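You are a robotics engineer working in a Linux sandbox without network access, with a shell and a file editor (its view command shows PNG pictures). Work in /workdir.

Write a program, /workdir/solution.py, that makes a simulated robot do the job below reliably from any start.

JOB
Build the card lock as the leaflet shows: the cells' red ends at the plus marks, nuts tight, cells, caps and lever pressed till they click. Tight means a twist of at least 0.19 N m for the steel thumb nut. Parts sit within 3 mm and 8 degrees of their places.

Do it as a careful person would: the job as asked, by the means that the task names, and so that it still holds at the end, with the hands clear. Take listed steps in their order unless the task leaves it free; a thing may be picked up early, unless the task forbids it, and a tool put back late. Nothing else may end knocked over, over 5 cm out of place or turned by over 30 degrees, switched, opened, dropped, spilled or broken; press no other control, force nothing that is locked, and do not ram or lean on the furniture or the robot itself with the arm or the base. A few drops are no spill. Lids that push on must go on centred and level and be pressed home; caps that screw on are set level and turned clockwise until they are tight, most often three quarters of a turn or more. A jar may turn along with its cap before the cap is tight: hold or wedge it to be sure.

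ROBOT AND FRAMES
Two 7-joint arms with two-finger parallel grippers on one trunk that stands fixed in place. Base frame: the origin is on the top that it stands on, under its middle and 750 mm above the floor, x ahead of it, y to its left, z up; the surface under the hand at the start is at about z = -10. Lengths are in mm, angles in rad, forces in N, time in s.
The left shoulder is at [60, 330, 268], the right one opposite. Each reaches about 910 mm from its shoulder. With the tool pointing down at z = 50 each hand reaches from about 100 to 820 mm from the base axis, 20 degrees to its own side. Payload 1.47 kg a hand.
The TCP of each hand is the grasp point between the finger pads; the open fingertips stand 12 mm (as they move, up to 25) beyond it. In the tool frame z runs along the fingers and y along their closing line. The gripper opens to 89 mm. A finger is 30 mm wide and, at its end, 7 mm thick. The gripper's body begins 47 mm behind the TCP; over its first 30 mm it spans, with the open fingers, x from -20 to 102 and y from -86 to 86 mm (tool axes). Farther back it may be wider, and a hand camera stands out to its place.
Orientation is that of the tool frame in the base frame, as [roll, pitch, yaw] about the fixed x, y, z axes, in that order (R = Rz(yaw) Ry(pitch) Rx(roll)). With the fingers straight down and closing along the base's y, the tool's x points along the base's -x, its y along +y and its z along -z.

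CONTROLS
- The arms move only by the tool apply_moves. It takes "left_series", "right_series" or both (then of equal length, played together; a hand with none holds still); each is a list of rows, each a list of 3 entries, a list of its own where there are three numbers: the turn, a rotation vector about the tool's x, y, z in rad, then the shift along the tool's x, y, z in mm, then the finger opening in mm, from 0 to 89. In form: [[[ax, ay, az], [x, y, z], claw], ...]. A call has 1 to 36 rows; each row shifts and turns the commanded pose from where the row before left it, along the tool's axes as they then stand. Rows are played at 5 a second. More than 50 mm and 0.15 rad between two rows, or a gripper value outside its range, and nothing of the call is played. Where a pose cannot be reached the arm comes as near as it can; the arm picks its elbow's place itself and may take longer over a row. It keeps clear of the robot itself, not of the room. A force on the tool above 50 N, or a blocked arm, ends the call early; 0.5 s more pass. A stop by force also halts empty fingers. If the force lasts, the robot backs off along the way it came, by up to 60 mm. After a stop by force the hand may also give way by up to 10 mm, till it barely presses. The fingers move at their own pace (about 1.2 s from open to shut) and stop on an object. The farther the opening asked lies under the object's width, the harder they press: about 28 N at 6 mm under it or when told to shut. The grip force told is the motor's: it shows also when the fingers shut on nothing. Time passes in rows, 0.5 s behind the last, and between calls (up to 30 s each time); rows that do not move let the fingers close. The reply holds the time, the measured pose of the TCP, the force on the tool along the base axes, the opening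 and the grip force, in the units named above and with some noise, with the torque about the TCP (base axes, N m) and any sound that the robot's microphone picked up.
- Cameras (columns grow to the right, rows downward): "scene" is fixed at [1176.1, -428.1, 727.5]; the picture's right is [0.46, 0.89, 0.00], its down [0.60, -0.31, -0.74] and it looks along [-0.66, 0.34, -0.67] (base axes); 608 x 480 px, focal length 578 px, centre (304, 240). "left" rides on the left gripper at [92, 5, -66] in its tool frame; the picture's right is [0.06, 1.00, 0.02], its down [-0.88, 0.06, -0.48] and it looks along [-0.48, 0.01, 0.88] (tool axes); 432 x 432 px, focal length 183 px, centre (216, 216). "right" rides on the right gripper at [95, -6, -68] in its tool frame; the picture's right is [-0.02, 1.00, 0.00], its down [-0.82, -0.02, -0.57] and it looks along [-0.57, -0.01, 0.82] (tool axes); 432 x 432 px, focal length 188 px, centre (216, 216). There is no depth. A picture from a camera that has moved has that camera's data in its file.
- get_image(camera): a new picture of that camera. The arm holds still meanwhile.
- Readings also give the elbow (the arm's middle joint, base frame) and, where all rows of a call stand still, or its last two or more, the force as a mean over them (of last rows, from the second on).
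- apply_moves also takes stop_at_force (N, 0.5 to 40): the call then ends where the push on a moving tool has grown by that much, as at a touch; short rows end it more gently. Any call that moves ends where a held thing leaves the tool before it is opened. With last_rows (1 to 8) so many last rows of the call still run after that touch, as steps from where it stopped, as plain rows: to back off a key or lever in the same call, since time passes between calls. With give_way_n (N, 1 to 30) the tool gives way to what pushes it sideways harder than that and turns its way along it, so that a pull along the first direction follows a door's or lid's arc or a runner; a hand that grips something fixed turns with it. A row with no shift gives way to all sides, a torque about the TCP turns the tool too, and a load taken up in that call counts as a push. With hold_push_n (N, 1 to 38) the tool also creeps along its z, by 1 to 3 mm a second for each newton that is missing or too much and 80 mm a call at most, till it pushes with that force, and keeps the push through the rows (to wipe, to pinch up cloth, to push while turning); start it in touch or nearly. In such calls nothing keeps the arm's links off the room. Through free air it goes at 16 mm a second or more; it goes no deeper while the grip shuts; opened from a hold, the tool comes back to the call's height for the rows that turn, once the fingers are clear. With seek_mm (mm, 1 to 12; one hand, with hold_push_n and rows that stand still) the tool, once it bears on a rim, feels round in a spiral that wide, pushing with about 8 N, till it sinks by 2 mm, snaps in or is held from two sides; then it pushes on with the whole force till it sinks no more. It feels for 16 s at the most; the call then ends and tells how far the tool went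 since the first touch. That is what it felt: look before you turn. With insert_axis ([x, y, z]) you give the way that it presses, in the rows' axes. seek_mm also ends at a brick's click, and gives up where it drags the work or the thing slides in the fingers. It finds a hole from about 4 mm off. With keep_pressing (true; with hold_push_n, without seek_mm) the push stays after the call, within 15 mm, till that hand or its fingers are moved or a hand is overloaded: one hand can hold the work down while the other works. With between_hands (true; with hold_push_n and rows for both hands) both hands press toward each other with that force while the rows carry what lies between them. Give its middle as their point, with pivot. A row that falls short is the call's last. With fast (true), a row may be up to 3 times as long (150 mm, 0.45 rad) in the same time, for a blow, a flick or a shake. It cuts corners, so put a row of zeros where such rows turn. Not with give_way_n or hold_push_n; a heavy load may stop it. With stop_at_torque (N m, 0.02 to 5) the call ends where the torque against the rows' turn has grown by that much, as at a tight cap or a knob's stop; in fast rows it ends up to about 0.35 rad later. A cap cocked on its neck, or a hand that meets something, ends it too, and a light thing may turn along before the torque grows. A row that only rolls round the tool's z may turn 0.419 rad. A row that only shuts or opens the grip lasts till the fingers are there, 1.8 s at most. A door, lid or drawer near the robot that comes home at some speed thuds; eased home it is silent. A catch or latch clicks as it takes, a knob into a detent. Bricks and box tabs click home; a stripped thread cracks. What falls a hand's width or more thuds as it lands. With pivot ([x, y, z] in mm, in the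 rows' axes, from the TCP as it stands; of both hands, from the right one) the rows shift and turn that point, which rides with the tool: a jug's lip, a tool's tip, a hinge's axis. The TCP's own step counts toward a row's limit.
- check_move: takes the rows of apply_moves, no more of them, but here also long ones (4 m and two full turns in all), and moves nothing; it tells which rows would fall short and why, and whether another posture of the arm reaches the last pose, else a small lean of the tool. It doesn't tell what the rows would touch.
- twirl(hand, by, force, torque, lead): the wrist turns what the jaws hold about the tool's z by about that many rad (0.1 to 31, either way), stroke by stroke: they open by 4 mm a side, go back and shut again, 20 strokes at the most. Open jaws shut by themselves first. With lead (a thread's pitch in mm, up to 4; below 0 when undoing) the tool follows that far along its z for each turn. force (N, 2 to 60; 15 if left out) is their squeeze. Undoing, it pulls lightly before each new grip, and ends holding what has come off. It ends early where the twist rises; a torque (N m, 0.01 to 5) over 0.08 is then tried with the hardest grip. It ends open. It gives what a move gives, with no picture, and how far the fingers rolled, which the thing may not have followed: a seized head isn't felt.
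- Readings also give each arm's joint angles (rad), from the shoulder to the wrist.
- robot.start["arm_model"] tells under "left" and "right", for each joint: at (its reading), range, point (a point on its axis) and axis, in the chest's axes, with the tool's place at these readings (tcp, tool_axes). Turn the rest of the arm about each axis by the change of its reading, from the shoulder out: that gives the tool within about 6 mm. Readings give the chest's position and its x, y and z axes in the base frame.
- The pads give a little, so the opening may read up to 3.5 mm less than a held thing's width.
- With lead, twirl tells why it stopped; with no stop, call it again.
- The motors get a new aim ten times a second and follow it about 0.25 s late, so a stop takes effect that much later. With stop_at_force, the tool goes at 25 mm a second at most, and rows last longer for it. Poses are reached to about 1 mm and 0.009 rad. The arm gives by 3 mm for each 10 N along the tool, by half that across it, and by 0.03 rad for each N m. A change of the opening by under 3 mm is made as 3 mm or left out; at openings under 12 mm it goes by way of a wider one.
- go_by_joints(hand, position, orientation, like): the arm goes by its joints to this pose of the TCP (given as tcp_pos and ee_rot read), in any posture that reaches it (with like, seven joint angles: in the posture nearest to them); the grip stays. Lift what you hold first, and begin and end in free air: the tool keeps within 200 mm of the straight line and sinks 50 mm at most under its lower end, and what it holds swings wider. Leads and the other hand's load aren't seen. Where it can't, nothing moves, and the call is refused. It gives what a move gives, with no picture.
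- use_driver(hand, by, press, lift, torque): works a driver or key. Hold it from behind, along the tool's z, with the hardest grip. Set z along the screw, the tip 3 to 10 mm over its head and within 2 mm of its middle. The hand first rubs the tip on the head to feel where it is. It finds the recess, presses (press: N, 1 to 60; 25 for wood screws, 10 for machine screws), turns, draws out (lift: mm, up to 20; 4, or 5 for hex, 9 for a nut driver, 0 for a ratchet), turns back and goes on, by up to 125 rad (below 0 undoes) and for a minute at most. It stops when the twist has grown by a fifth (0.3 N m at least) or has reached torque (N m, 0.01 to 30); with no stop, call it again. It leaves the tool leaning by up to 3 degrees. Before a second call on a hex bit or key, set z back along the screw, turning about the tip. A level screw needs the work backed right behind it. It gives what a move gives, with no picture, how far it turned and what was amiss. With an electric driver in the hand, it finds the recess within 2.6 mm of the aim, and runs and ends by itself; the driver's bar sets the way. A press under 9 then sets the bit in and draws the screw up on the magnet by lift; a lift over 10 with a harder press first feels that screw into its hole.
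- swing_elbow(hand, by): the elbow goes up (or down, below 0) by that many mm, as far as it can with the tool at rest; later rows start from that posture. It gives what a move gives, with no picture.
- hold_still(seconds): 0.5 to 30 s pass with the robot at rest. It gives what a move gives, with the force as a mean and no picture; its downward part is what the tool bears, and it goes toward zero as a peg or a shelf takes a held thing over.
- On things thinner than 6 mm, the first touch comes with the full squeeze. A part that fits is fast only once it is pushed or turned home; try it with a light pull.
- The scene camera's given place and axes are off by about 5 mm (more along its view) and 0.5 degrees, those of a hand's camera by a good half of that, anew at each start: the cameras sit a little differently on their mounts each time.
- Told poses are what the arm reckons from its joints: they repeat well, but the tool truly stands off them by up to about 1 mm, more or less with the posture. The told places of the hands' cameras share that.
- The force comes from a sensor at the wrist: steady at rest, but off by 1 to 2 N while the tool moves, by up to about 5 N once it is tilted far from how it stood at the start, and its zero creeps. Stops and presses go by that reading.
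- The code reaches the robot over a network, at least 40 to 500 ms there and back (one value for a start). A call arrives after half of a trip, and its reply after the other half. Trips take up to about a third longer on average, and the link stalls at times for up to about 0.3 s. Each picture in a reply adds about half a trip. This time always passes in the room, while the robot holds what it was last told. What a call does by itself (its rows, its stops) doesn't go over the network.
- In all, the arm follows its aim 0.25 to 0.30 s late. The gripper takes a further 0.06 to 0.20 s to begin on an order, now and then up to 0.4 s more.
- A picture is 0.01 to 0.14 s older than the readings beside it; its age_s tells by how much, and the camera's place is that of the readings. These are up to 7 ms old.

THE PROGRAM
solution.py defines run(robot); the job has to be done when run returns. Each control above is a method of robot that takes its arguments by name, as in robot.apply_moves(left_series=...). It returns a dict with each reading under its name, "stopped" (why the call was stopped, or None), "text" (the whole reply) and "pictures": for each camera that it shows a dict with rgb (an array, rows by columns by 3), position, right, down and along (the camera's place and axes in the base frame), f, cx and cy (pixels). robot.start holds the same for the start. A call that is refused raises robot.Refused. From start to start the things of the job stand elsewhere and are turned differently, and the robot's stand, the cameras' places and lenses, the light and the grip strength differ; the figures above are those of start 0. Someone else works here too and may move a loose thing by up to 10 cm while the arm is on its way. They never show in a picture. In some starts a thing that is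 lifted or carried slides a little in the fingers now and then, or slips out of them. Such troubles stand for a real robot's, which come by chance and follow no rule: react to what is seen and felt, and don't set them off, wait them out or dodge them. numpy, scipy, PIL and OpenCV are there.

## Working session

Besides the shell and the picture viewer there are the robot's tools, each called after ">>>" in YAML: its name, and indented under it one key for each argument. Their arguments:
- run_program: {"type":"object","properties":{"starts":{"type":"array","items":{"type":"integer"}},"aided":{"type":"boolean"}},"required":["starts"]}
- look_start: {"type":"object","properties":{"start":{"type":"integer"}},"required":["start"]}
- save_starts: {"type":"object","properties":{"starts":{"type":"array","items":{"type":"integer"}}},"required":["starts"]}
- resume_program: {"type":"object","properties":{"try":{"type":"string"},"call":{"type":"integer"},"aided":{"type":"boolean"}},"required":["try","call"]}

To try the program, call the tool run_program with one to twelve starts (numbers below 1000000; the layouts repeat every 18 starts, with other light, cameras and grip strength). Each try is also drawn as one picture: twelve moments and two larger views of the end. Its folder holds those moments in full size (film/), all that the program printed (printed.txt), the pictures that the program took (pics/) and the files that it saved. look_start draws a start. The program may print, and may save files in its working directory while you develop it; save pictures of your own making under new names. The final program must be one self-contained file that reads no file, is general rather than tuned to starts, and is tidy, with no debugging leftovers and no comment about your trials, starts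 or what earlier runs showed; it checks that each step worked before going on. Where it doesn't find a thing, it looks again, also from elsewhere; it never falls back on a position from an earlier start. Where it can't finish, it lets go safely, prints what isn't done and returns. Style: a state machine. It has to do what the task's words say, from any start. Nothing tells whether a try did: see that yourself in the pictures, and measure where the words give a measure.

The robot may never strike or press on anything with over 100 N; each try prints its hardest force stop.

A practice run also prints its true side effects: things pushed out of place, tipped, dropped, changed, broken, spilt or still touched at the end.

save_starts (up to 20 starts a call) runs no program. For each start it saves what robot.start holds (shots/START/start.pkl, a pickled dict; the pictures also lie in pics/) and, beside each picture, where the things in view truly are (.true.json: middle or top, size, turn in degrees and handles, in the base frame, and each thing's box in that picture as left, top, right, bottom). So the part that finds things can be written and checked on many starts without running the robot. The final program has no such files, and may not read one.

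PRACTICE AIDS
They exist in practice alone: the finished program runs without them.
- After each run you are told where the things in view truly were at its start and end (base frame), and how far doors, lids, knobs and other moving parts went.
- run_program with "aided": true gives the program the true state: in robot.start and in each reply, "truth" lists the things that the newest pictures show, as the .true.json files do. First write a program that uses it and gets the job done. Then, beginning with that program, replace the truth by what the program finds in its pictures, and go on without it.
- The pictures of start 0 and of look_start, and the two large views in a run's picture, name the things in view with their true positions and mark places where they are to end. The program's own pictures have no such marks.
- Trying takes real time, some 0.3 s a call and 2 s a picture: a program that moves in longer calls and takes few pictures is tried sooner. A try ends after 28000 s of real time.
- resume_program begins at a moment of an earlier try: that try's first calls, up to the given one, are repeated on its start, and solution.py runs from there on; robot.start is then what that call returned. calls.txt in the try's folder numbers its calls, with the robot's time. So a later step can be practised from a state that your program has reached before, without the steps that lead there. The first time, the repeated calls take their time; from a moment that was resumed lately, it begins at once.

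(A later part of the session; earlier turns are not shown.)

```bash
cd /workdir && cat src/d_sight.py
```

```text
# ---------------------------------------------------------------------------
# Pictures, and how shapes are fitted to them
# ---------------------------------------------------------------------------

def fingertip(opening):
    """How far the fingertips stand beyond the TCP: the fingers swing on 55 mm links."""
    return np.sqrt(55.0 ** 2 - (opening / 2 - 9.0) ** 2) - 29.9


def hand_boxes(opening):
    """The hand as boxes in the tool's frame, each by its lowest and its highest corner."""
    finger = np.array([[(-15.3, 0, -45), (15.3, 7, 0)], [(-9, 7, -45), (9, 12.5, -13)],
                       [(-16, 2, -57), (16, 26, -45)], [(-16, 4, -90), (16, 44, -57)]])
    finger += (0, opening / 2, fingertip(opening))
    body = [[(-26, -56, -90), (33, 56, -44)], [(-39, -55, -190), (39, 55, -90)], [(-58, -22, -116), (-30, 22, -78)],
            [(33, -15, -125), (75, 15, -80)], [(72, -23, -100), (115, 23, -58)], [(-50, -50, -300), (50, 50, -190)]]
    return np.vstack([finger, np.sort(finger * (1, -1, 1), axis=1), body])


def corners(low, high):
    return np.array(list(itertools.product(*zip(low, high))))


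def told_pose(picture):
    pose = frame(picture["right"], picture["down"], picture["along"], picture["position"])
    return shift(pose[:3, 3]) @ turn(rotvec(pose))


def slack(shifts, turns, axes=np.eye(3)):
    """The covariance of a pose that may be off by so much along and about the given axes."""
    both = np.kron(np.eye(2), axes[:3, :3])
    return both @ np.diag(np.r_[np.broadcast_to(shifts, 3), np.broadcast_to(turns, 3)] ** 2) @ both.T


WOBBLE = slack(0.15, 0.0006)


def sample(image, pixels, method=cv2.INTER_LINEAR):
    """An image's values at a table of pixel positions."""
    if not pixels.size:
        return np.zeros(pixels.shape[:2] + image.shape[2:], image.dtype)
    return cv2.remap(image, pixels.astype(np.float32), None, method, borderMode=cv2.BORDER_REPLICATE)


def grain(image):
    """For each pixel, the doubled direction of the edge there, scaled from 0 to 1 by its strength."""
    levels = np.log(image + 20)
    levels -= 0.8 * blurred(levels, 2.5)
    dx, dy = (cv2.Scharr(levels, -1, *order, scale=1 / 32) for order in ((1, 0), (0, 1)))
    tensor = np.dstack([(dy * dy - dx * dx).sum(2), -2 * (dx * dy).sum(2), (dx * dx + dy * dy).sum(2)])
    floor = 0.4 * blurred(tensor[..., 2], 1.5) + 3 * np.median(tensor[::3, ::3, 2]) + 0.015 ** 2
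    return tensor[..., :2] / (tensor[..., 2] + floor)[..., None]


def doubled(runs):
    x, y = runs[..., 0], runs[..., 1]
    return (np.stack([x * x - y * y, 2 * x * y], -1) / (x * x + y * y + 1e-9)[..., None]).astype(np.float32)


def blurred(image, sigma):
    return cv2.GaussianBlur(image, (0, 0), sigma) if sigma else image


def colour_cast(image):
    """The logarithmic tint of the picture's grey things."""
    pixels = image[::3, ::3].reshape(-1, 3)
    tints = np.log(pixels[(pixels.min(1) > 50) & (pixels.max(1) < 250)])
    tints -= tints.mean(1, keepdims=True)
    cast = np.zeros(3)
    for reach in (0.15, 0.1, 0.06, 0.04, 0.04):
        cast = np.median(np.vstack([cast, tints[length(tints - cast) < reach]]), axis=0)
    return cast


HUES = {"red": (-25, 14), "orange": (14, 30), "wood": (24, 41), "bronze": (26, 43), "brass": (28, 54),
        "lime": (110, 142), "green": (132, 165), "blue": (195, 225)}


def likeness(image, paint):
    """For each pixel of a picture without a cast, from 0 to 1, how much it looks like a paint."""
    levels = np.log(image + 100).astype(np.float32)
    chroma = levels.max(2) - levels.min(2)
    if paint == "black":
        light = levels.mean(2)
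        return ramp(light - cv2.blur(light, (41, 41)), -0.02, -0.15)
    if paint == "steel":
        return ramp(chroma, 0.22, 0.1) * ramp(levels @ np.float32([-0.55, 1, -0.45]), 0.07, 0.03)
    low, high = HUES[paint]
    hue = cv2.cvtColor(levels, cv2.COLOR_RGB2HSV)[..., 0]
    beyond = np.abs((hue - (low + high) / 2 + 180) % 360 - 180) - (high - low) / 2
    return ramp(beyond, 10, 0) * ramp(chroma, 0.11, 0.2)


def bend(joints, offsets):
    """How an arm's end moves when its joints, each a point and an axis, turn by small offsets."""
    points, axes = joints
    return shift(offsets @ np.cross(points, axes)) @ turn(offsets @ axes)


class Camera:
    """A hand's camera. It stands off its told mount by fix, and its arm's joints off their readings by offsets."""

    def __init__(self, picture, tool):
        self.mount = inverse(tool) @ told_pose(picture)
        self.fix, self.offsets = np.eye(4), np.zeros(7)
        self.casts = []

    @property
    def tint(self):
        return np.exp(np.median(self.casts, axis=0)).astype(np.float32)


class View:
    """A picture of a hand's camera."""

    def __init__(self, picture, camera, opening, joints):
        self.camera, self.opening, self.joints = camera, opening, joints
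        self.told = told_pose(picture)
        self.focal = picture["f"]
        self.centre = np.array([picture["cx"], picture["cy"]]) - 0.5
        self.rgb = np.asarray(picture["rgb"], np.uint8)
        camera.casts.append(colour_cast(self.layer("image")))
        self.align()

    @functools.lru_cache(maxsize=40)
    def layer(self, name, blur=0):
        """The picture itself, its grain, or its likeness to a paint."""
        if blur:
            return blurred(self.layer(name, 0), blur)
        if name == "image":
            return blurred(self.rgb.astype(np.float32), 0.6)
        if name == "grain":
            return grain(self.layer("image"))
        return likeness(self.layer("image") / self.camera.tint, name)

    def align(self):
        """Takes over what is known of the camera, and masks the hand."""
        bent = bend(self.joints, self.camera.offsets) @ self.told
        self.pose, self.tool = bent @ self.camera.fix, bent @ inverse(self.camera.mount)
        self.eye, self.inward = self.pose[:3, 3], inverse(self.pose)
        clear = np.zeros(self.rgb.shape[:2], np.uint8)
        clear[2:-2, 2:-2] = 1
        for low, high in hand_boxes(self.opening)[:9]:
            self.blot(clear, place(self.tool, corners(low, high)))
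        self.clear = clear

    def blot(self, mask, points):
        """Clears the pixels of a convex body, and of a rim about it, from a mask."""
        points = points[place(self.inward, points)[:, 2] > 10]
        if len(points):
            outline = cv2.convexHull(np.round(self.project(points)).astype(np.int32))
            cv2.fillConvexPoly(mask, outline, 0)
            cv2.polylines(mask, [outline], True, 0, 3)

    def mask(self, screens):
        """The pixels that show neither the hand nor any of the screens."""
        mask = self.clear.copy()
        for shape, pose in screens:
            self.blot(mask, place(pose, shape.edges))
        return mask

    def project(self, points):
        local = place(self.inward, points)
        return np.clip(local[..., :2] / np.maximum(local[..., 2:], 1) * self.focal + self.centre, -9e3, 9e3)

    def shows(self, points, screens=()):
        """For each point, whether it is in the picture, behind neither the hand nor a screen."""
        shows = sample(self.clear, self.project(points)[None], cv2.INTER_NEAREST)[0] > 0
        for shape, pose in screens:
            inward = inverse(pose)
            local, eye = place(inward, points), place(inward, self.eye)
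            doubtful = shows & shape.may_hide(local, eye)
            if doubtful.any():
                shows[doubtful] = ~shape.hides(local[doubtful], eye, 0.3)
        return shows

    def outline(self, shape, pose, screens=(), most=9999):
        """The shape's edge points that show, their pixels, and the edges' runs in the picture and in the shape."""
        points, tangents = shape.outline(place(inverse(pose), self.eye), most)
        points, ahead = place(pose, points), place(pose, points + tangents)
        shows = self.shows(points, screens)
        pixels = self.project(points[shows])
        return points[shows], pixels, self.project(ahead[shows]) - pixels, tangents[shows]

    def match(self, shape, pose, reach, screens=()):
        """Pairs the shape's outline with the picture's edges, up to about reach pixels off.

        Gives the points, how their pixels move across the edge as they move, how far the edges
        lie off, and a weight for each.
        """
        points, pixels, runs, _ = self.outline(shape, pose, screens)
        if not len(points):
            return points, points, np.zeros(0), np.zeros(0)
        normals = unit(runs[:, ::-1] * (1, -1))
        steps = np.arange(-int(4 * reach + 3), int(4 * reach + 3) + 1) / 2
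        profiles = sample(self.layer("image"), pixels[:, None] + steps[:, None] * normals[:, None], cv2.INTER_CUBIC)
        slopes = length(profiles[:, 2:] - profiles[:, :-2]) / (profiles.mean((1, 2))[:, None] + 20)
        peaks = (slopes[:, 1:-1] > slopes[:, 2:]) & (slopes[:, 1:-1] >= slopes[:, :-2])
        best = (peaks * slopes[:, 1:-1] * np.exp(-0.5 * (steps[2:-2] / reach) ** 2)).argmax(1)
        rows = np.arange(len(best))
        before, peak, after = (slopes[rows, best + n] * peaks[rows, best] for n in range(3))
        offsets = steps[best + 2] + 0.25 * (before - after) / np.minimum(before - 2 * peak + after, -1e-6)
        weights = peak ** 2 / (peak ** 2 + 0.1 ** 2) / (1 + (offsets / (0.6 * reach)) ** 2) ** 2
        return points, self.rates(points, normals), offsets, weights * np.minimum(length(runs), 2)

    def match_pieces(self, shape, pose, reach):
        """Like match, but from farther off: it slides whole pieces of the outline over the picture."""
        points, pixels, runs, _ = self.outline(shape, pose)
        normals = unit(runs[:, ::-1] * (1, -1))
        offsets, weights = np.zeros(len(points)), np.zeros(len(points))
        pieces = np.round(place(inverse(pose), points)[:, 0] / 110)
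        slides = lattice(reach, 1)
        for piece in (pieces == n for n in np.unique(pieces)):
            found = sample(self.layer("grain"), pixels[piece] + slides[:, None])
            scores = (found * doubled(runs[piece])).sum(2).mean(1)
            offsets[piece] = normals[piece] @ slides[scores.argmax()]
            weights[piece] = 0.1 * max(0.0, scores.max()) * (piece.sum() > 150)
        return points, self.rates(points, normals), offsets, weights

    def rates(self, points, normals):
        """How fast each point's pixel moves along a direction in the picture as the point moves."""
        local = place(self.inward, points)
        rates = np.c_[normals, -(normals * local[:, :2]).sum(1) / local[:, 2]] * self.focal / local[:, 2:]
        return rates @ self.pose[:3, :3].T


def balanced(tangents):
    """Weights for edge points that give the rarer directions more say."""
    groups = np.abs(tangents).argmax(1)
    weights = (np.bincount(groups, minlength=3)[groups] + 0.03 * len(groups)) ** -0.6
    return weights / weights.sum()


@dataclass
class Rating:
    """How well a shape's edges and paints agree with pictures, each up to 1, and how much of it shows."""
    edges: float
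    paints: float
    share: float

    @property
    def merit(self):
        return (self.edges + 0.3 * np.minimum(self.paints - 0.7, 0.1 * (self.paints - 0.7))) * min(self.share, 1.1) ** 0.4


def rate(shape, pose, views, screens=(), twists=np.zeros((1, 6)), blur=0):
    """The rating of a pose, or one that holds a value for each of its twists."""
    middle = place(pose, shape.middle)
    turns = Rotation.from_rotvec(twists[:, 3:]).as_matrix()
    sums = np.zeros((len(shape.paints) + 1, len(twists)))
    counts = np.zeros(len(sums))
    for view in views:
        points, _, runs, tangents = view.outline(shape, pose, screens, RATED_POINTS)
        skin = place(pose, shape.skin)
        shows = view.shows(skin, screens) & ~shape.hides(shape.skin, place(inverse(pose), view.eye))
        arms = (np.vstack([points, skin[shows]]) - middle).T.astype(np.float32)
        local = ((view.inward[:3, :3] @ turns).astype(np.float32) @ arms
                 + place(view.inward, middle + twists[:, :3]).astype(np.float32)[..., None])
        pixels = (local[:, :2] / np.maximum(local[:, 2:], 1)).transpose(0, 2, 1) * view.focal + view.centre
        if len(points):
            found = sample(view.layer("grain", blur), pixels[:, :len(points)])
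            sums[0] += np.tensordot(found, doubled(runs) * balanced(tangents)[:, None] * len(points))
            counts[0] += len(points)
        for n, paint in enumerate(shape.paints):
            patch = pixels[:, len(points):][:, shape.patches[shows] == n]
            sums[n + 1] += sample(view.layer(paint, blur / 2), patch).sum(1)
            counts[n + 1] += patch.shape[1]
    says = np.minimum(counts[1:], 40) * np.where(np.arange(len(shape.paints)), 1, 2)
    paints = says @ (sums[1:] / (counts[1:, None] + 2)) / max(says.sum(), 1)
    return Rating(np.squeeze(sums[0] / (counts[0] + 10))[()], np.squeeze(paints)[()],
                  counts[0] / shape.usual / max(len(views), 1))


def anneal(shape, pose, views, doubt, screens=()):
    """The pose of the best merit that a narrowing random search finds about a pose."""
    dice = np.random.default_rng(0)
    for n, blur in enumerate((2, 2, 1, 1, 0) if np.trace(doubt) > 9 else (1, 1, 0, 0)):
        twists = dice.multivariate_normal(np.zeros(6), doubt, 160) * 0.65 ** n * np.linspace(0, 1, 160)[:, None] ** 0.3
        best = np.argsort(rate(shape, pose, views, screens, twists, blur).merit)[-3:]
        pose = nudge(pose, np.average(twists[best], axis=0, weights=(1, 2, 4)), place(pose, shape.middle))
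    return pose


def nudge(pose, twist, about):
    return shift(twist[:3]) @ swing(pose, twist[3:6], about)


def fit(shape, guess, views, doubt, reaches=(2, 1.5, 1, 1, 0.8), screens=()):
    """The pose near a guess, whose covariance is the doubt, at which the shape's edges fit the views."""
    middle = place(guess, shape.middle)
    wobble = WOBBLE * (len(views) > 1)
    stiffness = np.linalg.inv(doubt)
    twist = np.zeros(6)
    for reach in reaches:
        normal, pull = stiffness.copy(), -stiffness @ twist
        for view in views:
            points, rates, offsets, weights = view.match(shape, nudge(guess, twist, middle), reach, screens)
            rates = np.c_[rates, np.cross(points - middle - twist[:3], rates)]
            own = (rates.T * weights) @ rates
            trust = np.linalg.inv(np.eye(6) + own @ wobble)
            normal += trust @ own
            pull += trust @ (rates.T * weights) @ offsets
        twist += 1.2 * np.linalg.solve(normal, pull)
    return nudge(guess, twist, middle)


def calibrate(pose, scale, views):
    """Fits the chassis' level pose, the kit's scale and the cameras' fixes and offsets to views of the chassis."""
    cameras = list(dict.fromkeys(view.camera for view in views))
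    stiffness = np.r_[10, 10, 10, 0.1, 0.04, np.tile(np.repeat([3, 0.01, 0.004], [3, 3, 7]), len(cameras))] ** -2.0
    found, guess, usual = np.zeros(len(stiffness)), pose, scale
    for reach in (12, 6, 6, 3, 1.5, 1, 1, 0.8, 0.8, None):
        pose, scale = shift(found[:3]) @ swing(guess, found[3] * Z), usual * (1 + found[4])
        for camera, own in zip(cameras, found[5:].reshape(len(cameras), -1)):
            camera.fix, camera.offsets = shift(own[:3]) @ turn(own[3:6]), own[6:]
        for view in views:
            view.align()
        if reach is None:
            return pose, scale
        shape = Shape(SOLIDS["chassis"], scale)
        normal, pull = np.diag(stiffness), -stiffness * found
        for view in views:
            points, rates, offsets, weights = (view.match_pieces if reach > 2 else view.match)(shape, pose, reach)
            arms = points - pose[:3, 3]
            eye = -np.c_[rates @ view.pose[:3, :3], np.cross(points - view.eye, rates) @ view.pose[:3, :3]]
            own = np.column_stack([eye, *[np.cross(pivot - points, rates) @ axis for pivot, axis in zip(*view.joints)]])
            table = np.column_stack([rates, np.cross(arms, rates)[:, 2], (arms * rates).sum(1),
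                                     *[own * (camera is view.camera) for camera in cameras], offsets])
            shared = (eye.T * weights) @ table
            sums = (table.T * weights) @ table - shared.T @ np.linalg.solve(
                (eye.T * weights) @ eye + np.linalg.inv(WOBBLE), shared)
            normal += sums[:-1, :-1]
            pull += sums[:-1, -1]
        found = found + 1.1 * np.linalg.solve(normal, pull)
```

```bash
cd /workdir && cat src/f_bench.py; cat dev/ld.py
```

```text
# ---------------------------------------------------------------------------
# What lies where
# ---------------------------------------------------------------------------

NEAREST_X, BERTH, TALL = 70, 20, 150
FAINT, LIKELY, CERTAIN = 0.13, 0.23, 0.35


class Relief:
    """A map of how high things stand, with a cell for each square millimetre."""
    CORNER, SIZE = np.array([-100, -750]), np.array([1200, 1500])

    def __init__(self, floor, parts=()):
        self.heights = np.full(self.SIZE, floor, np.float32)
        self.widened = {}
        for part in parts:
            window, heights = footprint(part.shape, part.pose.tobytes())
            self.heights[window] = np.maximum(self.heights[window], heights)

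    @classmethod
    def cells(cls, points):
        return np.clip(np.round(points[..., :2]).astype(int) - cls.CORNER, 0, cls.SIZE - 1)

    def under(self, points, margin=0):
        """The greatest height within a margin of each point. Tall things, which cannot be passed over, get less."""
        if margin not in self.widened:
            narrow = cv2.getStructuringElement(cv2.MORPH_ELLIPSE, (2 * min(margin, 4) + 1,) * 2)
            self.widened[margin] = cv2.dilate(self.heights, narrow)
            if margin > 4:
                low = np.where(self.heights < TALL, self.heights, self.heights.min())
                self.widened[margin] = np.maximum(self.widened[margin], cv2.dilate(low, np.ones((2 * margin + 1,) * 2)))
        cells = self.cells(points)
        return self.widened[margin][cells[..., 0], cells[..., 1]]

    def headroom(self, points, margin):
        return (points[:, 2] - self.under(points, margin)).min()


@functools.lru_cache
def footprint(shape, pose_bytes):
    """The window of a relief that a thing covers, and its heights there."""
    pose = np.frombuffer(pose_bytes).reshape(4, 4)
    extent = place(pose, corners(shape.low, shape.high))
    low, high = (Relief.cells(end) for end in (extent.min(0), extent.max(0)))
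    window = np.s_[low[0]:high[0] + 1, low[1]:high[1] + 1]
    inward, top, depth = inverse(pose), extent[:, 2].max() + 1, np.ptp(extent[:, 2]) + 2
    heights = []
    for line in np.mgrid[window].transpose(1, 2, 0) + Relief.CORNER:
        starts = np.c_[line, np.full(len(line), top)]
        shares = shape.meets(place(inward, starts), place(inward, starts - depth * Z))
        heights.append(np.where(shares < 1, top - depth * shares, -np.inf))
    return window, np.float32(heights)


def nearest_views(views, point, screens, most):
    showing = [view for view in views if view.shows(point[None], screens)[0]]
    return sorted(showing, key=lambda view: length(view.eye - point))[:most]


class Plan:
    """What the views show at each height over a square of ground, as seen from above."""
    STOREY = 5.0

    def __init__(self, views, middle, reach, ground, screens, cell=1.5):
        self.views, self.ground, self.cell = views, ground, cell
        line = np.arange(-reach, reach, cell)
        cells = np.dstack(np.meshgrid(middle[0] + line, middle[1] + line))
        heights = ground.under(cells)
        self.points = np.dstack([cells, blurred(heights, 8 / cell)]).astype(np.float32)
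        self.on_board = heights > ground.heights.min()
        rise, run = np.gradient(self.points[..., 2], cell)
        self.border = doubled(np.dstack([-rise, run])) * ramp(np.hypot(rise, run), 0.05, 0.2)[..., None]
        self.masks = [view.mask(screens) for view in views]
        self.storeys, self.layers = {}, {}

    def storey(self, number):
        """The colours, the grain and the upright edges at one height, mostly from the nearest views."""
        if number not in self.storeys:
            points = self.points + np.float32(number * self.STOREY * Z)
            sums = np.zeros(points.shape[:2] + (7,), np.float32)
            for view, mask in zip(self.views, self.masks):
                rays = np.float32(view.eye) - points
                weights = (200 * rays[..., 2] / np.einsum("ijk,ijk->ij", rays, rays)) ** 3
                x, y, wide, high = cv2.boundingRect((weights > 0.012).astype(np.uint8))
                if wide:
                    window = np.s_[y:y + high, x:x + wide]
                    pixels = view.project(points[window])
                    image = sample(blurred(view.rgb, 0.6), pixels) / view.camera.tint
                    lines, border = grain(image), self.border[window]
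                    lines -= np.maximum((lines * border).sum(2, keepdims=True), 0) * border
                    upright = (lines * doubled(rays[window][..., :2])).sum(2)
                    found = np.dstack([image, lines, upright, np.ones_like(upright)])
                    sums[window] += (weights[window] * sample(mask, pixels, cv2.INTER_NEAREST))[..., None] * found
            sums[points[..., 0] < NEAREST_X] = 0
            sums /= sums[..., 6:] + np.float32([1e-6] * 3 + [0.02] * 4)
            self.storeys[number] = sums.astype(np.float16)
        return self.storeys[number]

    def layer(self, name, height, stride):
        """One measure at one height. Steel tells nothing off the board, where the table is as grey."""
        key = name, round(height / self.STOREY), stride
        if key not in self.layers:
            storey = self.storey(key[1])
            if name in ("cos", "sin", "upright"):
                layer = np.float32(storey[..., 3 + ("cos", "sin", "upright").index(name)])
            else:
                layer = likeness(np.float32(storey[..., :3]), name) * storey[..., 6] * (self.on_board | (name != "steel"))
            self.layers[key] = blurred(layer, 0.4 * stride + 0.2)[::stride, ::stride].copy()
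        return self.layers[key]

    def merits(self, shape, attitude, stride):
        """A map of the merit of a thing that lies on the ground in some attitude."""
        above = place(inverse(attitude), 1e4 * Z)
        points, tangents = shape.outline(above, 200)
        terms = []
        for point, run, weight in zip(place(attitude, points), tangents @ attitude[:3, :3].T, balanced(tangents)):
            if abs(run[2]) > 0.8:
                terms.append(("upright", point, weight))
            else:
                terms += zip(("cos", "sin"), (point, point), weight * doubled(run[None, :2])[0])
        shows = ~shape.hides(shape.skin, above)
        for n, paint in enumerate(shape.paints):
            patch = thinned(shape.skin[shows & (shape.patches == n)], 24)
            terms += [(paint, point, 0.3 / len(shape.paints) / len(patch)) for point in place(attitude, patch)]
        size, rim = len(self.points[::stride]), int(shape.radius / self.cell / stride) + 2
        total = np.zeros((size + 2 * rim,) * 2, np.float32)
        for name, point, weight in terms:
            x, y = rim - np.round(point[:2] / self.cell / stride).astype(int)
            total[y:y + size, x:x + size] += np.float32(weight) * self.layer(name, point[2], stride)
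        return total[rim:-rim, rim:-rim]

    def sightings(self, shape, rest):
        """Rough poses of a thing in one of its rests that differ from each other, the likeliest first."""
        tip, period = rest
        stride = round((4.5 if shape.radius > 50 else 3 if period else 1.5) / self.cell)
        peaks = []
        for yaw in fan(int(period * np.clip(shape.radius / 5, 2.5, 16)) + 1, period):
            attitude = turn(yaw * Z) @ turn(tip) @ shift(-shape.middle)
            attitude[2, 3] -= place(attitude, shape.edges)[:, 2].min()
            merits = self.merits(shape, attitude, stride)
            rows, columns = np.nonzero((merits == cv2.dilate(merits, np.ones((9, 9)))) & (merits > 0.03))
            for n in np.argsort(merits[rows, columns])[-12:]:
                peaks.append((merits[rows[n], columns[n]], self.points[stride * rows[n], stride * columns[n]], attitude))
        taken = []
        for _, spot, attitude in sorted(peaks, key=lambda peak: -peak[0]):
            if all(length(spot - other) > shape.radius or (period > 4 and np.vdot(attitude[:3, :3], lie[:3, :3]) < 1)
                   for other, lie in taken):
                taken.append((spot, attitude))
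                yield shift(spot) @ attitude


@dataclass(eq=False)
class Part:
    kind: str
    shape: Shape
    pose: np.ndarray
    rating: Rating = None

    @property
    def middle(self):
        return place(self.pose, self.shape.middle)


class Bench:
    """The board, the lock as far as it is built, and the loose parts found so far."""

    def __init__(self, pose, scale, columns):
        self.pose, self.scale = pose, scale
        self.shapes = {kind: Shape(solids, scale) for kind, solids in SOLIDS.items()}
        self.lock = Part("chassis", self.shapes["chassis"], pose)
        self.parts, self.built, self.turned_beds = [], {}, []
        table = pose[2, 3] + TABLE_TOP * scale
        board, *self.fixtures = [Part("board", Shape([solid], scale), pose) for solid in SOLIDS["board"]]
        self.ground = Relief(table, [board])
        for x, y in columns:
            foot = box(2 * Z, (156, 156, 4), "black") if y else rod(ORIGIN, Z, 50, 58, "steel")
            self.fixtures += [Part("column", Shape([solid]), shift(x, y, table))
                              for solid in (foot, rod(ORIGIN, Z, 600, 52, "steel"))]
        foot = pose @ shift(0, 152 * scale, TABLE_TOP)
        self.fixtures += [Part("leaflet", Shape([box((0, 170, -2), (600, 340, 4), "steel")]), foot @ turn(0.94 * X)),
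                          Part("leaflet", Shape([box((0, 140, 137), (600, 130, 274), "steel")]), foot)]

    def things(self, but=None):
        return [part for part in (*self.fixtures, self.lock, *self.parts) if part is not but]

    def screens(self, but=None):
        """The shapes and poses of all that is bulky enough to hide something."""
        return [(part.shape, part.pose) for part in self.things(but) if part.kind != "board" or part.shape.high[2] > 5]

    def relief(self, but=None, floor=-np.inf):
        """The relief of all things, filled up to a floor that lies so much above the board."""
        return Relief(np.maximum(self.ground.heights, self.pose[2, 3] + floor), self.things(but))

    def vacant(self, shape, pose):
        """Whether a thing at this pose would be clear of all that is known."""
        points = place(pose, thinned(shape.hull, 200))
        return all((other.gap(place(inverse(where), points)) < 1).mean() < 0.2 for other, where in self.screens())

    def bedded(self, shape, pose, ground):
        """A level pose, laid on the ground and tilted as the thing would lie across the board's edge."""
        points = place(pose, thinned(shape.hull, 200))
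        middle, heights = points.mean(0), ground.under(points)
        if ground is self.ground:
            if not 0.1 < np.mean(heights > self.pose[2, 3] - 5) < 0.65:
                return shift((np.median(heights) - points[:, 2].min()) * Z) @ pose
            slope = np.linalg.lstsq(points[:, :2] - middle[:2], heights - heights.mean(), rcond=None)[0]
            pose = swing(pose, arc(Z, unit(np.r_[-slope, 1])), middle)
        return shift(-ground.headroom(place(pose, shape.hull), 0) * Z) @ pose

    @staticmethod
    def leeway(shape, pose, relief):
        """How far a rough pose may be off: on even ground a thing lies flat."""
        under = thinned(place(pose, shape.hull), 300)[:, None, :2] + lattice(4, 4)
        tilt = min(0.25, 7 / shape.radius)
        if np.ptp(relief.under(under)) < 1:
            return slack((1.5, 1.5, 0.4), (0.012, 0.012, tilt / 2))
        return slack(2.5, (tilt, tilt, tilt / 2))

    def plan(self, views, middle=None, reach=480, on_lock=False):
        """A plan of the ground about the lock, or one in which the lock counts as ground."""
        middle = place(self.pose, -70 * Y) if middle is None else middle
        if on_lock:
            return Plan(views, middle, reach, Relief(self.ground.heights, [self.lock]), self.screens(but=self.lock))
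        return Plan(views, middle, reach, self.ground, self.screens())

    def search(self, kind, plan, most=7, hints=()):
        """The places where a plan's views show something like a thing, the likeliest first."""
        shape, screens, relief = self.shapes[kind], self.screens(), self.relief()
        rough = list(hints)
        for n, rest in enumerate(RESTS[kind]):
            poses = (self.bedded(shape, pose, plan.ground) for pose in plan.sightings(shape, rest))
            rough += itertools.islice((pose for pose in poses if self.vacant(shape, pose)), most - 3 * (n > 0))
        plan.layers.clear()
        found = []
        for pose in rough:
            views = nearest_views(plan.views, place(pose, shape.middle) + 6 * Z, screens, 4)
            doubt = self.leeway(shape, pose, relief)
            pose = fit(shape, anneal(shape, pose, views, doubt, screens), views, doubt / 4, (1.2, 1, 0.8), screens)
            if self.vacant(shape, pose):
                found.append(Part(kind, shape, pose, rate(shape, pose, views, screens)))
        return sorted(found, key=lambda part: -part.rating.merit)

    def track(self, views, guess=None):
        """Follows the lock, which lies loose on the board; tells whether the views agree with where it then is."""
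        lock, screens = self.lock, self.screens(but=self.lock)
        pose = lock.pose if guess is None else guess
        if rate(lock.shape, pose, views, screens).share < 0.08:
            return guess is None
        tries = []
        for spread in (0, 3, 8, 8):
            doubt = slack((spread + 1, spread + 1, 0.01), (1e-5, 1e-5, 0.005 * (spread + 1)))
            pose = anneal(lock.shape, pose, views, doubt, screens) if spread else pose
            pose = fit(lock.shape, pose, views, doubt, screens=screens)
            tries.append((rate(lock.shape, pose, views, screens).edges - 0.04 * bool(spread), pose))
            log("track", spread, (inverse(lock.pose) @ pose)[:2, 3], rotvec(inverse(lock.pose) @ pose)[2] * 57.3, tries[-1][0])
            if tries[-1][0] > CERTAIN:
                break
        edges, pose = max(tries, key=lambda each: each[0])
        if edges > LIKELY:
            lock.pose = pose
        return edges > LIKELY

    def refind(self, views):
        """Looks for the lock farther off; tells whether the views show it."""
        lock = self.lock
        plan = Plan(views, lock.middle, 320, self.ground, self.screens(but=lock))
        guesses = (pose for pose in plan.sightings(lock.shape, RESTS["chassis"][0]) if pose[:3, 0] @ lock.pose[:3, 0] > 0)
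        return any(self.track(views, shift((lock.pose - guess)[2, 3] * Z) @ guess) for guess in itertools.islice(guesses, 2))

    def read_plus_marks(self, views):
        """Notes the beds whose plus mark lies toward the chassis' -x."""
        for step in LEAFLET[:len(BEDS)]:
            marks = [(step.seat[0] + sign * along, step.seat[1], BED_TOP) for sign in SIGNS for along in (7, 9, 11)]
            marks = place(self.pose, np.multiply(marks, self.scale))
            reds = sum(sample(view.layer("red"), view.project(marks)[None])[0] * view.shows(marks).all() for view in views)
            log("plus", reds)
            if reds[:3].sum() > reds[3:].sum():
                self.turned_beds.append(step)

    def seat(self, step):
        """The pose of a step's part once it is built in. A seat in a host stands as far off as the host does."""
        spot = np.multiply(step.seat, self.scale)
        for host, pose in self.built.items():
            if host.kind == step.host:
                unturned = swing(pose, -rotvec(pose)[2] * pose[:3, 2])
                spot[:2] = place(unturned, spot - np.multiply(host.seat, self.scale) + 15 * Z)[:2]
        return self.lock.pose @ shift(spot) @ turn(HALF * (step in self.turned_beds) * Z)

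    def build_in(self, part, step):
        """From now on the part counts as a piece of the lock."""
        self.built[step] = inverse(self.lock.pose) @ part.pose
        self.parts.remove(part)
        self.reshape()

    def drop_strays(self, views):
        """Parts that the views do not show in their seats count as loose again."""
        pieces = {step: (self.shapes[step.kind], self.lock.pose @ pose) for step, pose in self.built.items()}
        for step, piece in pieces.items():
            others = [other for other in pieces.values() if other is not piece]
            rating = rate(*piece, views, [(self.shapes["chassis"], self.lock.pose), *others])
            if not step.fastening and rating.share > 0.3: log("piece", step.kind, rating)
            if not step.fastening and rating.share > 0.4 and rating.edges < FAINT:
                self.parts.append(Part(step.kind, *piece, rating))
                del self.built[step]
                self.reshape()

    def reshape(self):
        solids = SOLIDS["chassis"]
        for step, pose in self.built.items():
            shape, nominal = self.shapes[step.kind], shift((1 / self.scale - 1) * pose[:3, 3]) @ pose
            solids = [solid for solid in solids if shape.gap(place(inverse(pose), solid.edges * self.scale)).max() > 1]
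            solids += [solid.moved(nominal) for solid in SOLIDS[step.kind]]
        self.lock.shape = Shape(solids, self.scale)

    def free_spots(self, part):
        """Points on the board, each with the room that is free about it."""
        free = np.abs(self.relief(but=part).heights - self.pose[2, 3]) < 1
        room = Relief(cv2.distanceTransform(free.astype(np.uint8), cv2.DIST_L2, 3))
        grid = lattice(380, 15)
        spots = place(self.pose, np.c_[grid, np.zeros(len(grid))])
        return spots, room.under(spots)


exec(open('/workdir/solution.py').read())
import sys
print=_print
out=_print
class R: pass
def load(run,call=None,name=None):
    d=pickle.load(open(f'/workdir/runs/{run}/log.pkl','rb'))
    st=[s for s in d['states'] if (call is None or s['call']==call) and (name is None or s['name']==name)][-1]
    r=R(); r.start=d['start']
    for c in r.start['pictures'].values(): c['rgb']=np.full((432,432,3),128,np.uint8)
    job=Job(r); job.set_up(st['pose'],st['scale']); job.part=thaw(job.bench,st)
    for a,x in zip(job.rig.arms,st['arms']): a.camera.fix,a.camera.offsets,a.camera.casts,a.parked,a.command,a.opening=x
    def view(i):
        p=d['views'][i]; a=min(job.rig.arms,key=lambda a:np.abs(a.camera.mount-p['mount']).sum())
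        v=View(dict(p,rgb=cv2.imdecode(p['png'],1)),a.camera,p['opening'],p['joints']); v.truth=p['truth']; v.i=i; return v
    return job,view,st,d
_l=open('/workdir/dev/lib.py').read(); exec(_l[_l.index('def draw'):_l.index('def truths')])
```

```bash
cd /workdir && cat src/g_pilot.py
```

```text
# ---------------------------------------------------------------------------
# Ways among the things
# ---------------------------------------------------------------------------

UNSEEN_HEIGHT, CEILING = 25, 420
WRIST = -247 * Z
ATTITUDES = [turn(yaw * Z) @ DOWNWARD @ turn(lean) for yaw in fan(12) for lean in np.c_[lattice(0.6, 0.3), np.zeros(21)]]


def surface(low, high, step):
    lines = [np.linspace(a, b, int((b - a) / step) + 2) for a, b in zip(low, high)]
    points = np.stack(np.meshgrid(*lines), -1).reshape(-1, 3)
    return points[((points == low) | (points == high)).any(1)]


@functools.lru_cache
def hand_points(opening):
    """Points on the fingers' ends, and on the rest of the hand."""
    boxes = hand_boxes(opening)
    ends = boxes[:, 1, 2] > -20 + fingertip(opening)
    return (np.vstack([surface(*corner, 3.5) for corner in boxes[ends]]),
            np.vstack([surface(*corner, 11) for corner in boxes[~ends]]))


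def clearance(relief, tool, opening, margin=1):
    """How far the hand could sink before it touches anything."""
    fingers, rest = hand_points(round(opening))
    return min(relief.headroom(place(tool, fingers), margin), relief.headroom(place(tool, rest), 8) - 5)


def tilt(tool):
    return np.arccos(np.clip(-tool[2, 2], -1, 1))


def raised(pose, level):
    return shift(max(0.0, level - pose[2, 3]) * Z) @ pose


def bearing(azimuth, slant):
    return np.array([np.cos(azimuth) * np.sin(slant), np.sin(azimuth) * np.sin(slant), np.cos(slant)])


class Pilot:
    """Takes the hands from place to place, one at a time, while the other waits aside."""

    def __init__(self, rig, bench):
        self.rig, self.bench = rig, bench

    def nearest_arms(self, point):
        return sorted(self.rig.arms, key=lambda arm: length(arm.chain.shoulder - point) + 100 * arm.parked)

    def may_reach(self, arm, tool):
        """Whether the wrist would be neither too far off nor too near a shoulder."""
        wrist = place(tool, WRIST)
        return (length(wrist - arm.chain.shoulder) < 730
                and all(length((wrist - each.chain.shoulder)[:2]) > 195 for each in self.rig.arms))

    def posture(self, arm, tool):
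        return arm.chain.solve(tool) if self.may_reach(arm, tool) else None

    def may_roll(self, arm, tool, roll):
        """Whether the wrist can roll so far from a pose in one go."""
        ends = [self.posture(arm, tool @ turn(share * roll * Z)) for share in (-0.2, 1.2)]
        return all(angles is not None for angles in ends) and np.abs(ends[1] - ends[0]).max() < np.pi

    def courses(self, arm, goal):
        """Ways from the hand to a goal that heed the joints but not the things: with the wrist going straight,
        as the joints would swing, and by way of a spot where there is room to turn."""
        first = arm.chain.solve(arm.aim, 0)
        sweep = arm.chain.sweep(arm.reading("joint angles") if first is None else first, arm.chain.solve(goal))
        sweep = [arm.aim, *sweep[1:-1], goal]
        start, end = place(arm.aim, WRIST), place(goal, WRIST)
        roomy = np.array([360, arm.chain.shoulder[1] / 3, (start[2] + end[2]) / 2])

        def strung(tools, a, b):
            return [shift(spot - place(tool, WRIST)) @ tool for tool, spot in zip(tools, np.linspace(a, b, len(tools)))]

        def slide(tool, a, b):
            return strung([tool] * (int(length(b - a) / ROW_SHIFT) + 2), a, b)

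        yield strung(sweep, start, end)
        yield sweep
        yield slide(arm.aim, start, roomy) + strung(sweep[1:-1], roomy, roomy) + slide(goal, roomy, end)

    def routes(self, arm, goal):
        """The courses, each raised to an arch on which the hand and its load pass over all things."""
        relief = self.bench.relief(but=arm.load, floor=UNSEEN_HEIGHT)
        body = np.vstack(hand_points(round(arm.width)))[::2]
        if arm.load:
            body = np.vstack([body, place(arm.hold, thinned(arm.load.shape.hull, 400))])
        for course in self.courses(arm, goal):
            needs = [tool[2, 3] + max(0, 12 - relief.headroom(place(tool, body), BERTH)) for tool in course]
            needs = ndimage.maximum_filter1d(needs, 3)
            levels = np.minimum(np.maximum.accumulate(needs), np.maximum.accumulate(needs[::-1])[::-1])
            if levels.max() < CEILING:
                yield [raised(tool, level) for tool, level in zip(course, levels)]
            else: log("course blocked", np.flatnonzero(needs > CEILING), len(needs))

    def cross(self, arm, goal):
        """Goes up, across and down to a pose; tells whether there was a way."""
        for way in self.routes(arm, goal):
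            if arm.reaches(*way, goal):
                arm.parked = False
                for leg, step in ((way[:1], 30), (way[1:], ROW_SHIFT), ([goal], 12)):
                    if rows_needed(arm.aim, leg[-1]) > 0.04:
                        arm.follow(*leg, step=step)
                        arm.raise_elbow()
                drift(arm)
                return True
        return False

    def travel(self, arm, goal):
        """Crosses to a pose, if need be after untwisting the arm; tells whether there was a way."""
        if self.posture(arm, goal) is None:
            return False
        self.park(self.rig.other(arm))
        if self.cross(arm, goal):
            return True
        if not arm.twisted:
            return False
        self.park(arm)
        return self.cross(arm, goal)

    def park(self, arm):
        """Takes a hand aside, where its arm has room to untwist."""
        if not arm.parked:
            side = np.sign(arm.chain.shoulder[1])
            rest = shift(arm.chain.shoulder + (190, side * 250, 60)) @ turn((np.pi + 0.9 * side) * Z) @ DOWNWARD
            if not self.cross(arm, rest):
                arm.follow(raised(arm.aim, 200))
            if arm.twisted or rows_needed(arm.aim, rest) > 1:
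                arm.jump(rest, arm.chain.solve(rest))
            arm.parked = True

    def watch(self, arms, target, direction, distance, aslant=0.6):
        """A view of a point from a direction, looking at most so much aslant, or None if no hand gets there."""
        relief = self.bench.relief(floor=UNSEEN_HEIGHT - 10)
        body = np.vstack(hand_points(WIDE_OPEN))
        for farther, arm in itertools.product((0, 30, 70), arms):
            eye, mount = target + (distance + farther) * direction, arm.camera.mount
            options = []
            for attitude in ATTITUDES:
                tool = shift(eye) @ attitude @ shift(-mount[:3, 3])
                seen = place(inverse(tool @ mount), target)
                off_centre = length(seen[:2] / max(seen[2], 1) + (0, 0.25))
                if off_centre < aslant and relief.headroom(place(tool, body), BERTH) > 14:
                    options.append((off_centre + tilt(tool) + 0.4 * length(rotvec(inverse(arm.aim) @ tool)), tool))
            options = (tool for _, tool in sorted(options, key=lambda option: option[0]))
            for tool in itertools.islice((tool for tool in options if self.posture(arm, tool) is not None), 3):
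                if self.travel(arm, tool):
                    arm.grip(WIDE_OPEN)
                    return arm.look()
        return None

    def circle(self, arms, target, distance, screens=(), count=3):
        """Views of a point from several sides."""
        heading = np.arctan2(arms[0].aim[1, 0], arms[0].aim[0, 0])
        views = []
        for azimuth, slant in ((1.7, 0.5), (-1.7, 0.5), (0, 0.6), (3.1, 0.4), (0.9, 0.6), (-0.9, 0.6), (0, 0)):
            direction = bearing(heading + azimuth, slant)
            ray = np.array([target + 8 * Z, target + distance * direction])
            rays = [(shape, place(inverse(pose), ray)) for shape, pose in screens]
            if len(views) < count and not any(shape.hides(ray[:1], ray[1])[0] for shape, ray in rays):
                views += filter(None, [self.watch(arms, target, direction, distance)])
        return views


# ---------------------------------------------------------------------------
# Grasps
# ---------------------------------------------------------------------------

MOST_TILT = 1.42
DEPTHS = np.arange(-6, 8.1, 0.5)


@dataclass
class Grasp:
    """A way to take a part from a start to a goal, with the tool's pose on it and the jaws' openings."""
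    cost: float
    arm: Arm
    tool: np.ndarray
    width: float
    opening: float
    release: float
    start: np.ndarray
    goal: np.ndarray


def twins(kind):
    return [turn(yaw * Z) for yaw in fan(TWINS[kind])]


@dataclass(eq=False)
class Pinch:
    """The jaws' frame on a part, its width there, and for each depth of the fingertips the cost of
    how little they hold. Jaws that come on askew leave it open just how they hold the part."""
    jaws: np.ndarray
    width: float
    costs: np.ndarray
    askew: bool

    def tool(self, depth):
        return self.jaws @ shift((depth - fingertip(self.width)) * Z)


@functools.lru_cache
def pinches(kind, shape):
    found = []
    for (pose, size), flip, pitch in itertools.product(PINCHES[kind], fan(2 if TWINS[kind] == 1 else 1), fan(40)):
        pose, size = shift((shape.scale - 1) * pose[:3, 3]) @ pose, np.multiply(size, shape.scale)
        jaws = pose @ turn(flip * Z) @ turn(pitch * Y)
        hull, contacts = (place(inverse(jaws), each) for each in (shape.hull, place(pose, surface(-size / 2, size / 2, 2))))
        proud = hull[np.abs(hull[:, 1]) > size[1] / 2 + 1]
        for aside in (0, 5, -5, 9, -9):
            bites, fouls = (np.minimum(15 - np.abs(each[:, :1] - aside), DEPTHS - each[:, 2:]).max(0, initial=-9)
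                            for each in (contacts, proud))
            costs = np.where((bites > 2.4) & (fouls < -1.5), 3 / np.clip(bites, 1, 14) + abs(aside) / 15, np.inf)
            if costs.min() < np.inf:
                found += [Pinch(jaws @ shift(aside * X) @ turn(roll * X), size[1], costs + 4 * abs(roll), roll != 0)
                          for roll in ((0,) if kind == "lever" else (0, 0.2, -0.2))]
    return found


class Reach:
    """How well the hands can pinch a part at any of some poses.

    Each of the gaps is how much wider the jaws open, the margin that they keep, and a cost.
    """

    def __init__(self, pilot, relief, poses, gaps):
        self.pilot, self.relief, self.poses, self.gaps = pilot, relief, np.array(poses), gaps
        self.options = functools.cache(self.options)

    def least_tilt(self, pinch):
        return np.arccos(np.clip(-(self.poses[:, 2, :3] @ pinch.jaws[:3, 2]).min(), -1, 1))

    def deepest(self, pose, pinch, gap, margin):
        """The greatest depth of the fingertips at which the hand is clear, open or shut."""
        def blocked(depth):
            tool = pose @ pinch.tool(depth)
            return any(clearance(self.relief, tool, pinch.width + more, margin) < min(margin, 2)
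                       for more in (2 * margin, gap))

        depths = DEPTHS[pinch.costs < np.inf]
        if any(map(blocked, (depths[0], -15, -30))):
            return -np.inf
        return depths[bisect.bisect(depths, False, lo=1, key=blocked) - 1]

    def strain(self, arm, tool):
        """The cost of the posture that an arm needs there and on its way out."""
        cost = 0.0
        for pose in (tool, tool @ shift(-40 * Z), shift(60 * Z) @ tool):
            angles = self.pilot.posture(arm, pose)
            if angles is None:
                return np.inf
            cost = max(cost, 0.2 * (angles[3] - 1.8) ** 2 + ramp(angles[3], 2.6, 2.9) + ramp(abs(angles[6]), 2.6, 3)
                       + ramp(abs(angles[5]), 0.4, 0.1))
        return cost

    def options(self, pinch):
        """For each arm that can, and each depth, the cheapest way as (cost, number of the pose, opening)."""
        best = {}
        for number, pose in enumerate(self.poses):
            tool = pose @ pinch.tool(3)
            arms = [arm for arm in self.pilot.rig.arms if tilt(tool) < MOST_TILT and self.pilot.may_reach(arm, tool)]
            limits = [(self.deepest(pose, pinch, gap, margin), gap, cost) for gap, margin, cost in self.gaps if arms]
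            for arm in arms if arms and max(limits)[0] > -np.inf else ():
                strain = self.strain(arm, tool) + 2 * tilt(tool)
                for limit, gap, cost in limits if strain < np.inf else ():
                    best[arm] = [min(old, (strain + cost, number, pinch.width + gap)) if depth <= limit else old
                                 for depth, old in zip(DEPTHS, best.get(arm, itertools.repeat((np.inf, 0, 0))))]
        return best


class GraspPlanner:
    """Finds grasps with which a hand can take a part and also bring it to one of some poses.

    Its whim is a random cost, so that what has failed is not chosen over and over.
    """

    def __init__(self, pilot, part, whim):
        self.pilot, self.part, self.whim = pilot, part, whim
        self.relief = pilot.bench.relief(but=part)

    def source(self, pose):
        return Reach(self.pilot, self.relief, [pose @ twin for twin in twins(self.part.kind)],
                     ((18, 3, 0), (10, 2, 0.3), (6, 1, 0.9)))

    def target(self, poses, short):
        return Reach(self.pilot, self.relief, [shift(short * Z) @ pose for pose in poses],
                     ((8, 2, 0), (4, 2, 0.1), (4, 1, 0.4)))

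    def grasps(self, source, target, exact=True):
        """The grasps, the cheapest first."""
        dice, bounds, found = np.random.default_rng(self.whim), [], []
        for pinch in pinches(self.part.kind, self.part.shape):
            tilts, whim = (source.least_tilt(pinch), target.least_tilt(pinch)), self.whim * dice.random()
            if max(tilts) < MOST_TILT and not (exact and pinch.askew):
                bounds.append((2 * tilts[0] + 3 * tilts[1] + pinch.costs.min() + whim, whim, pinch))
        for bound, whim, pinch in sorted(bounds, key=lambda each: each[0]):
            while found and found[0].cost <= bound:
                yield found.pop(0)
            if not all(reach.options(pinch) for reach in sorted((target, source), key=lambda reach: len(reach.poses))):
                continue
            picks, puts = source.options(pinch), target.options(pinch)
            for arm in (arm for arm in picks if arm in puts):
                costs = [bite + pick[0] + 1.5 * put[0] for bite, pick, put in zip(pinch.costs, picks[arm], puts[arm])]
                n = np.argmin(costs)
                if costs[n] < np.inf:
                    (_, start, opening), (_, goal, release) = picks[arm][n], puts[arm][n]
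                    grasp = Grasp(costs[n] + whim, arm, pinch.tool(DEPTHS[n]), pinch.width, opening, release,
                                  source.poses[start], target.poses[goal])
                    bisect.insort(found, grasp, key=lambda each: each.cost)
        yield from found
```

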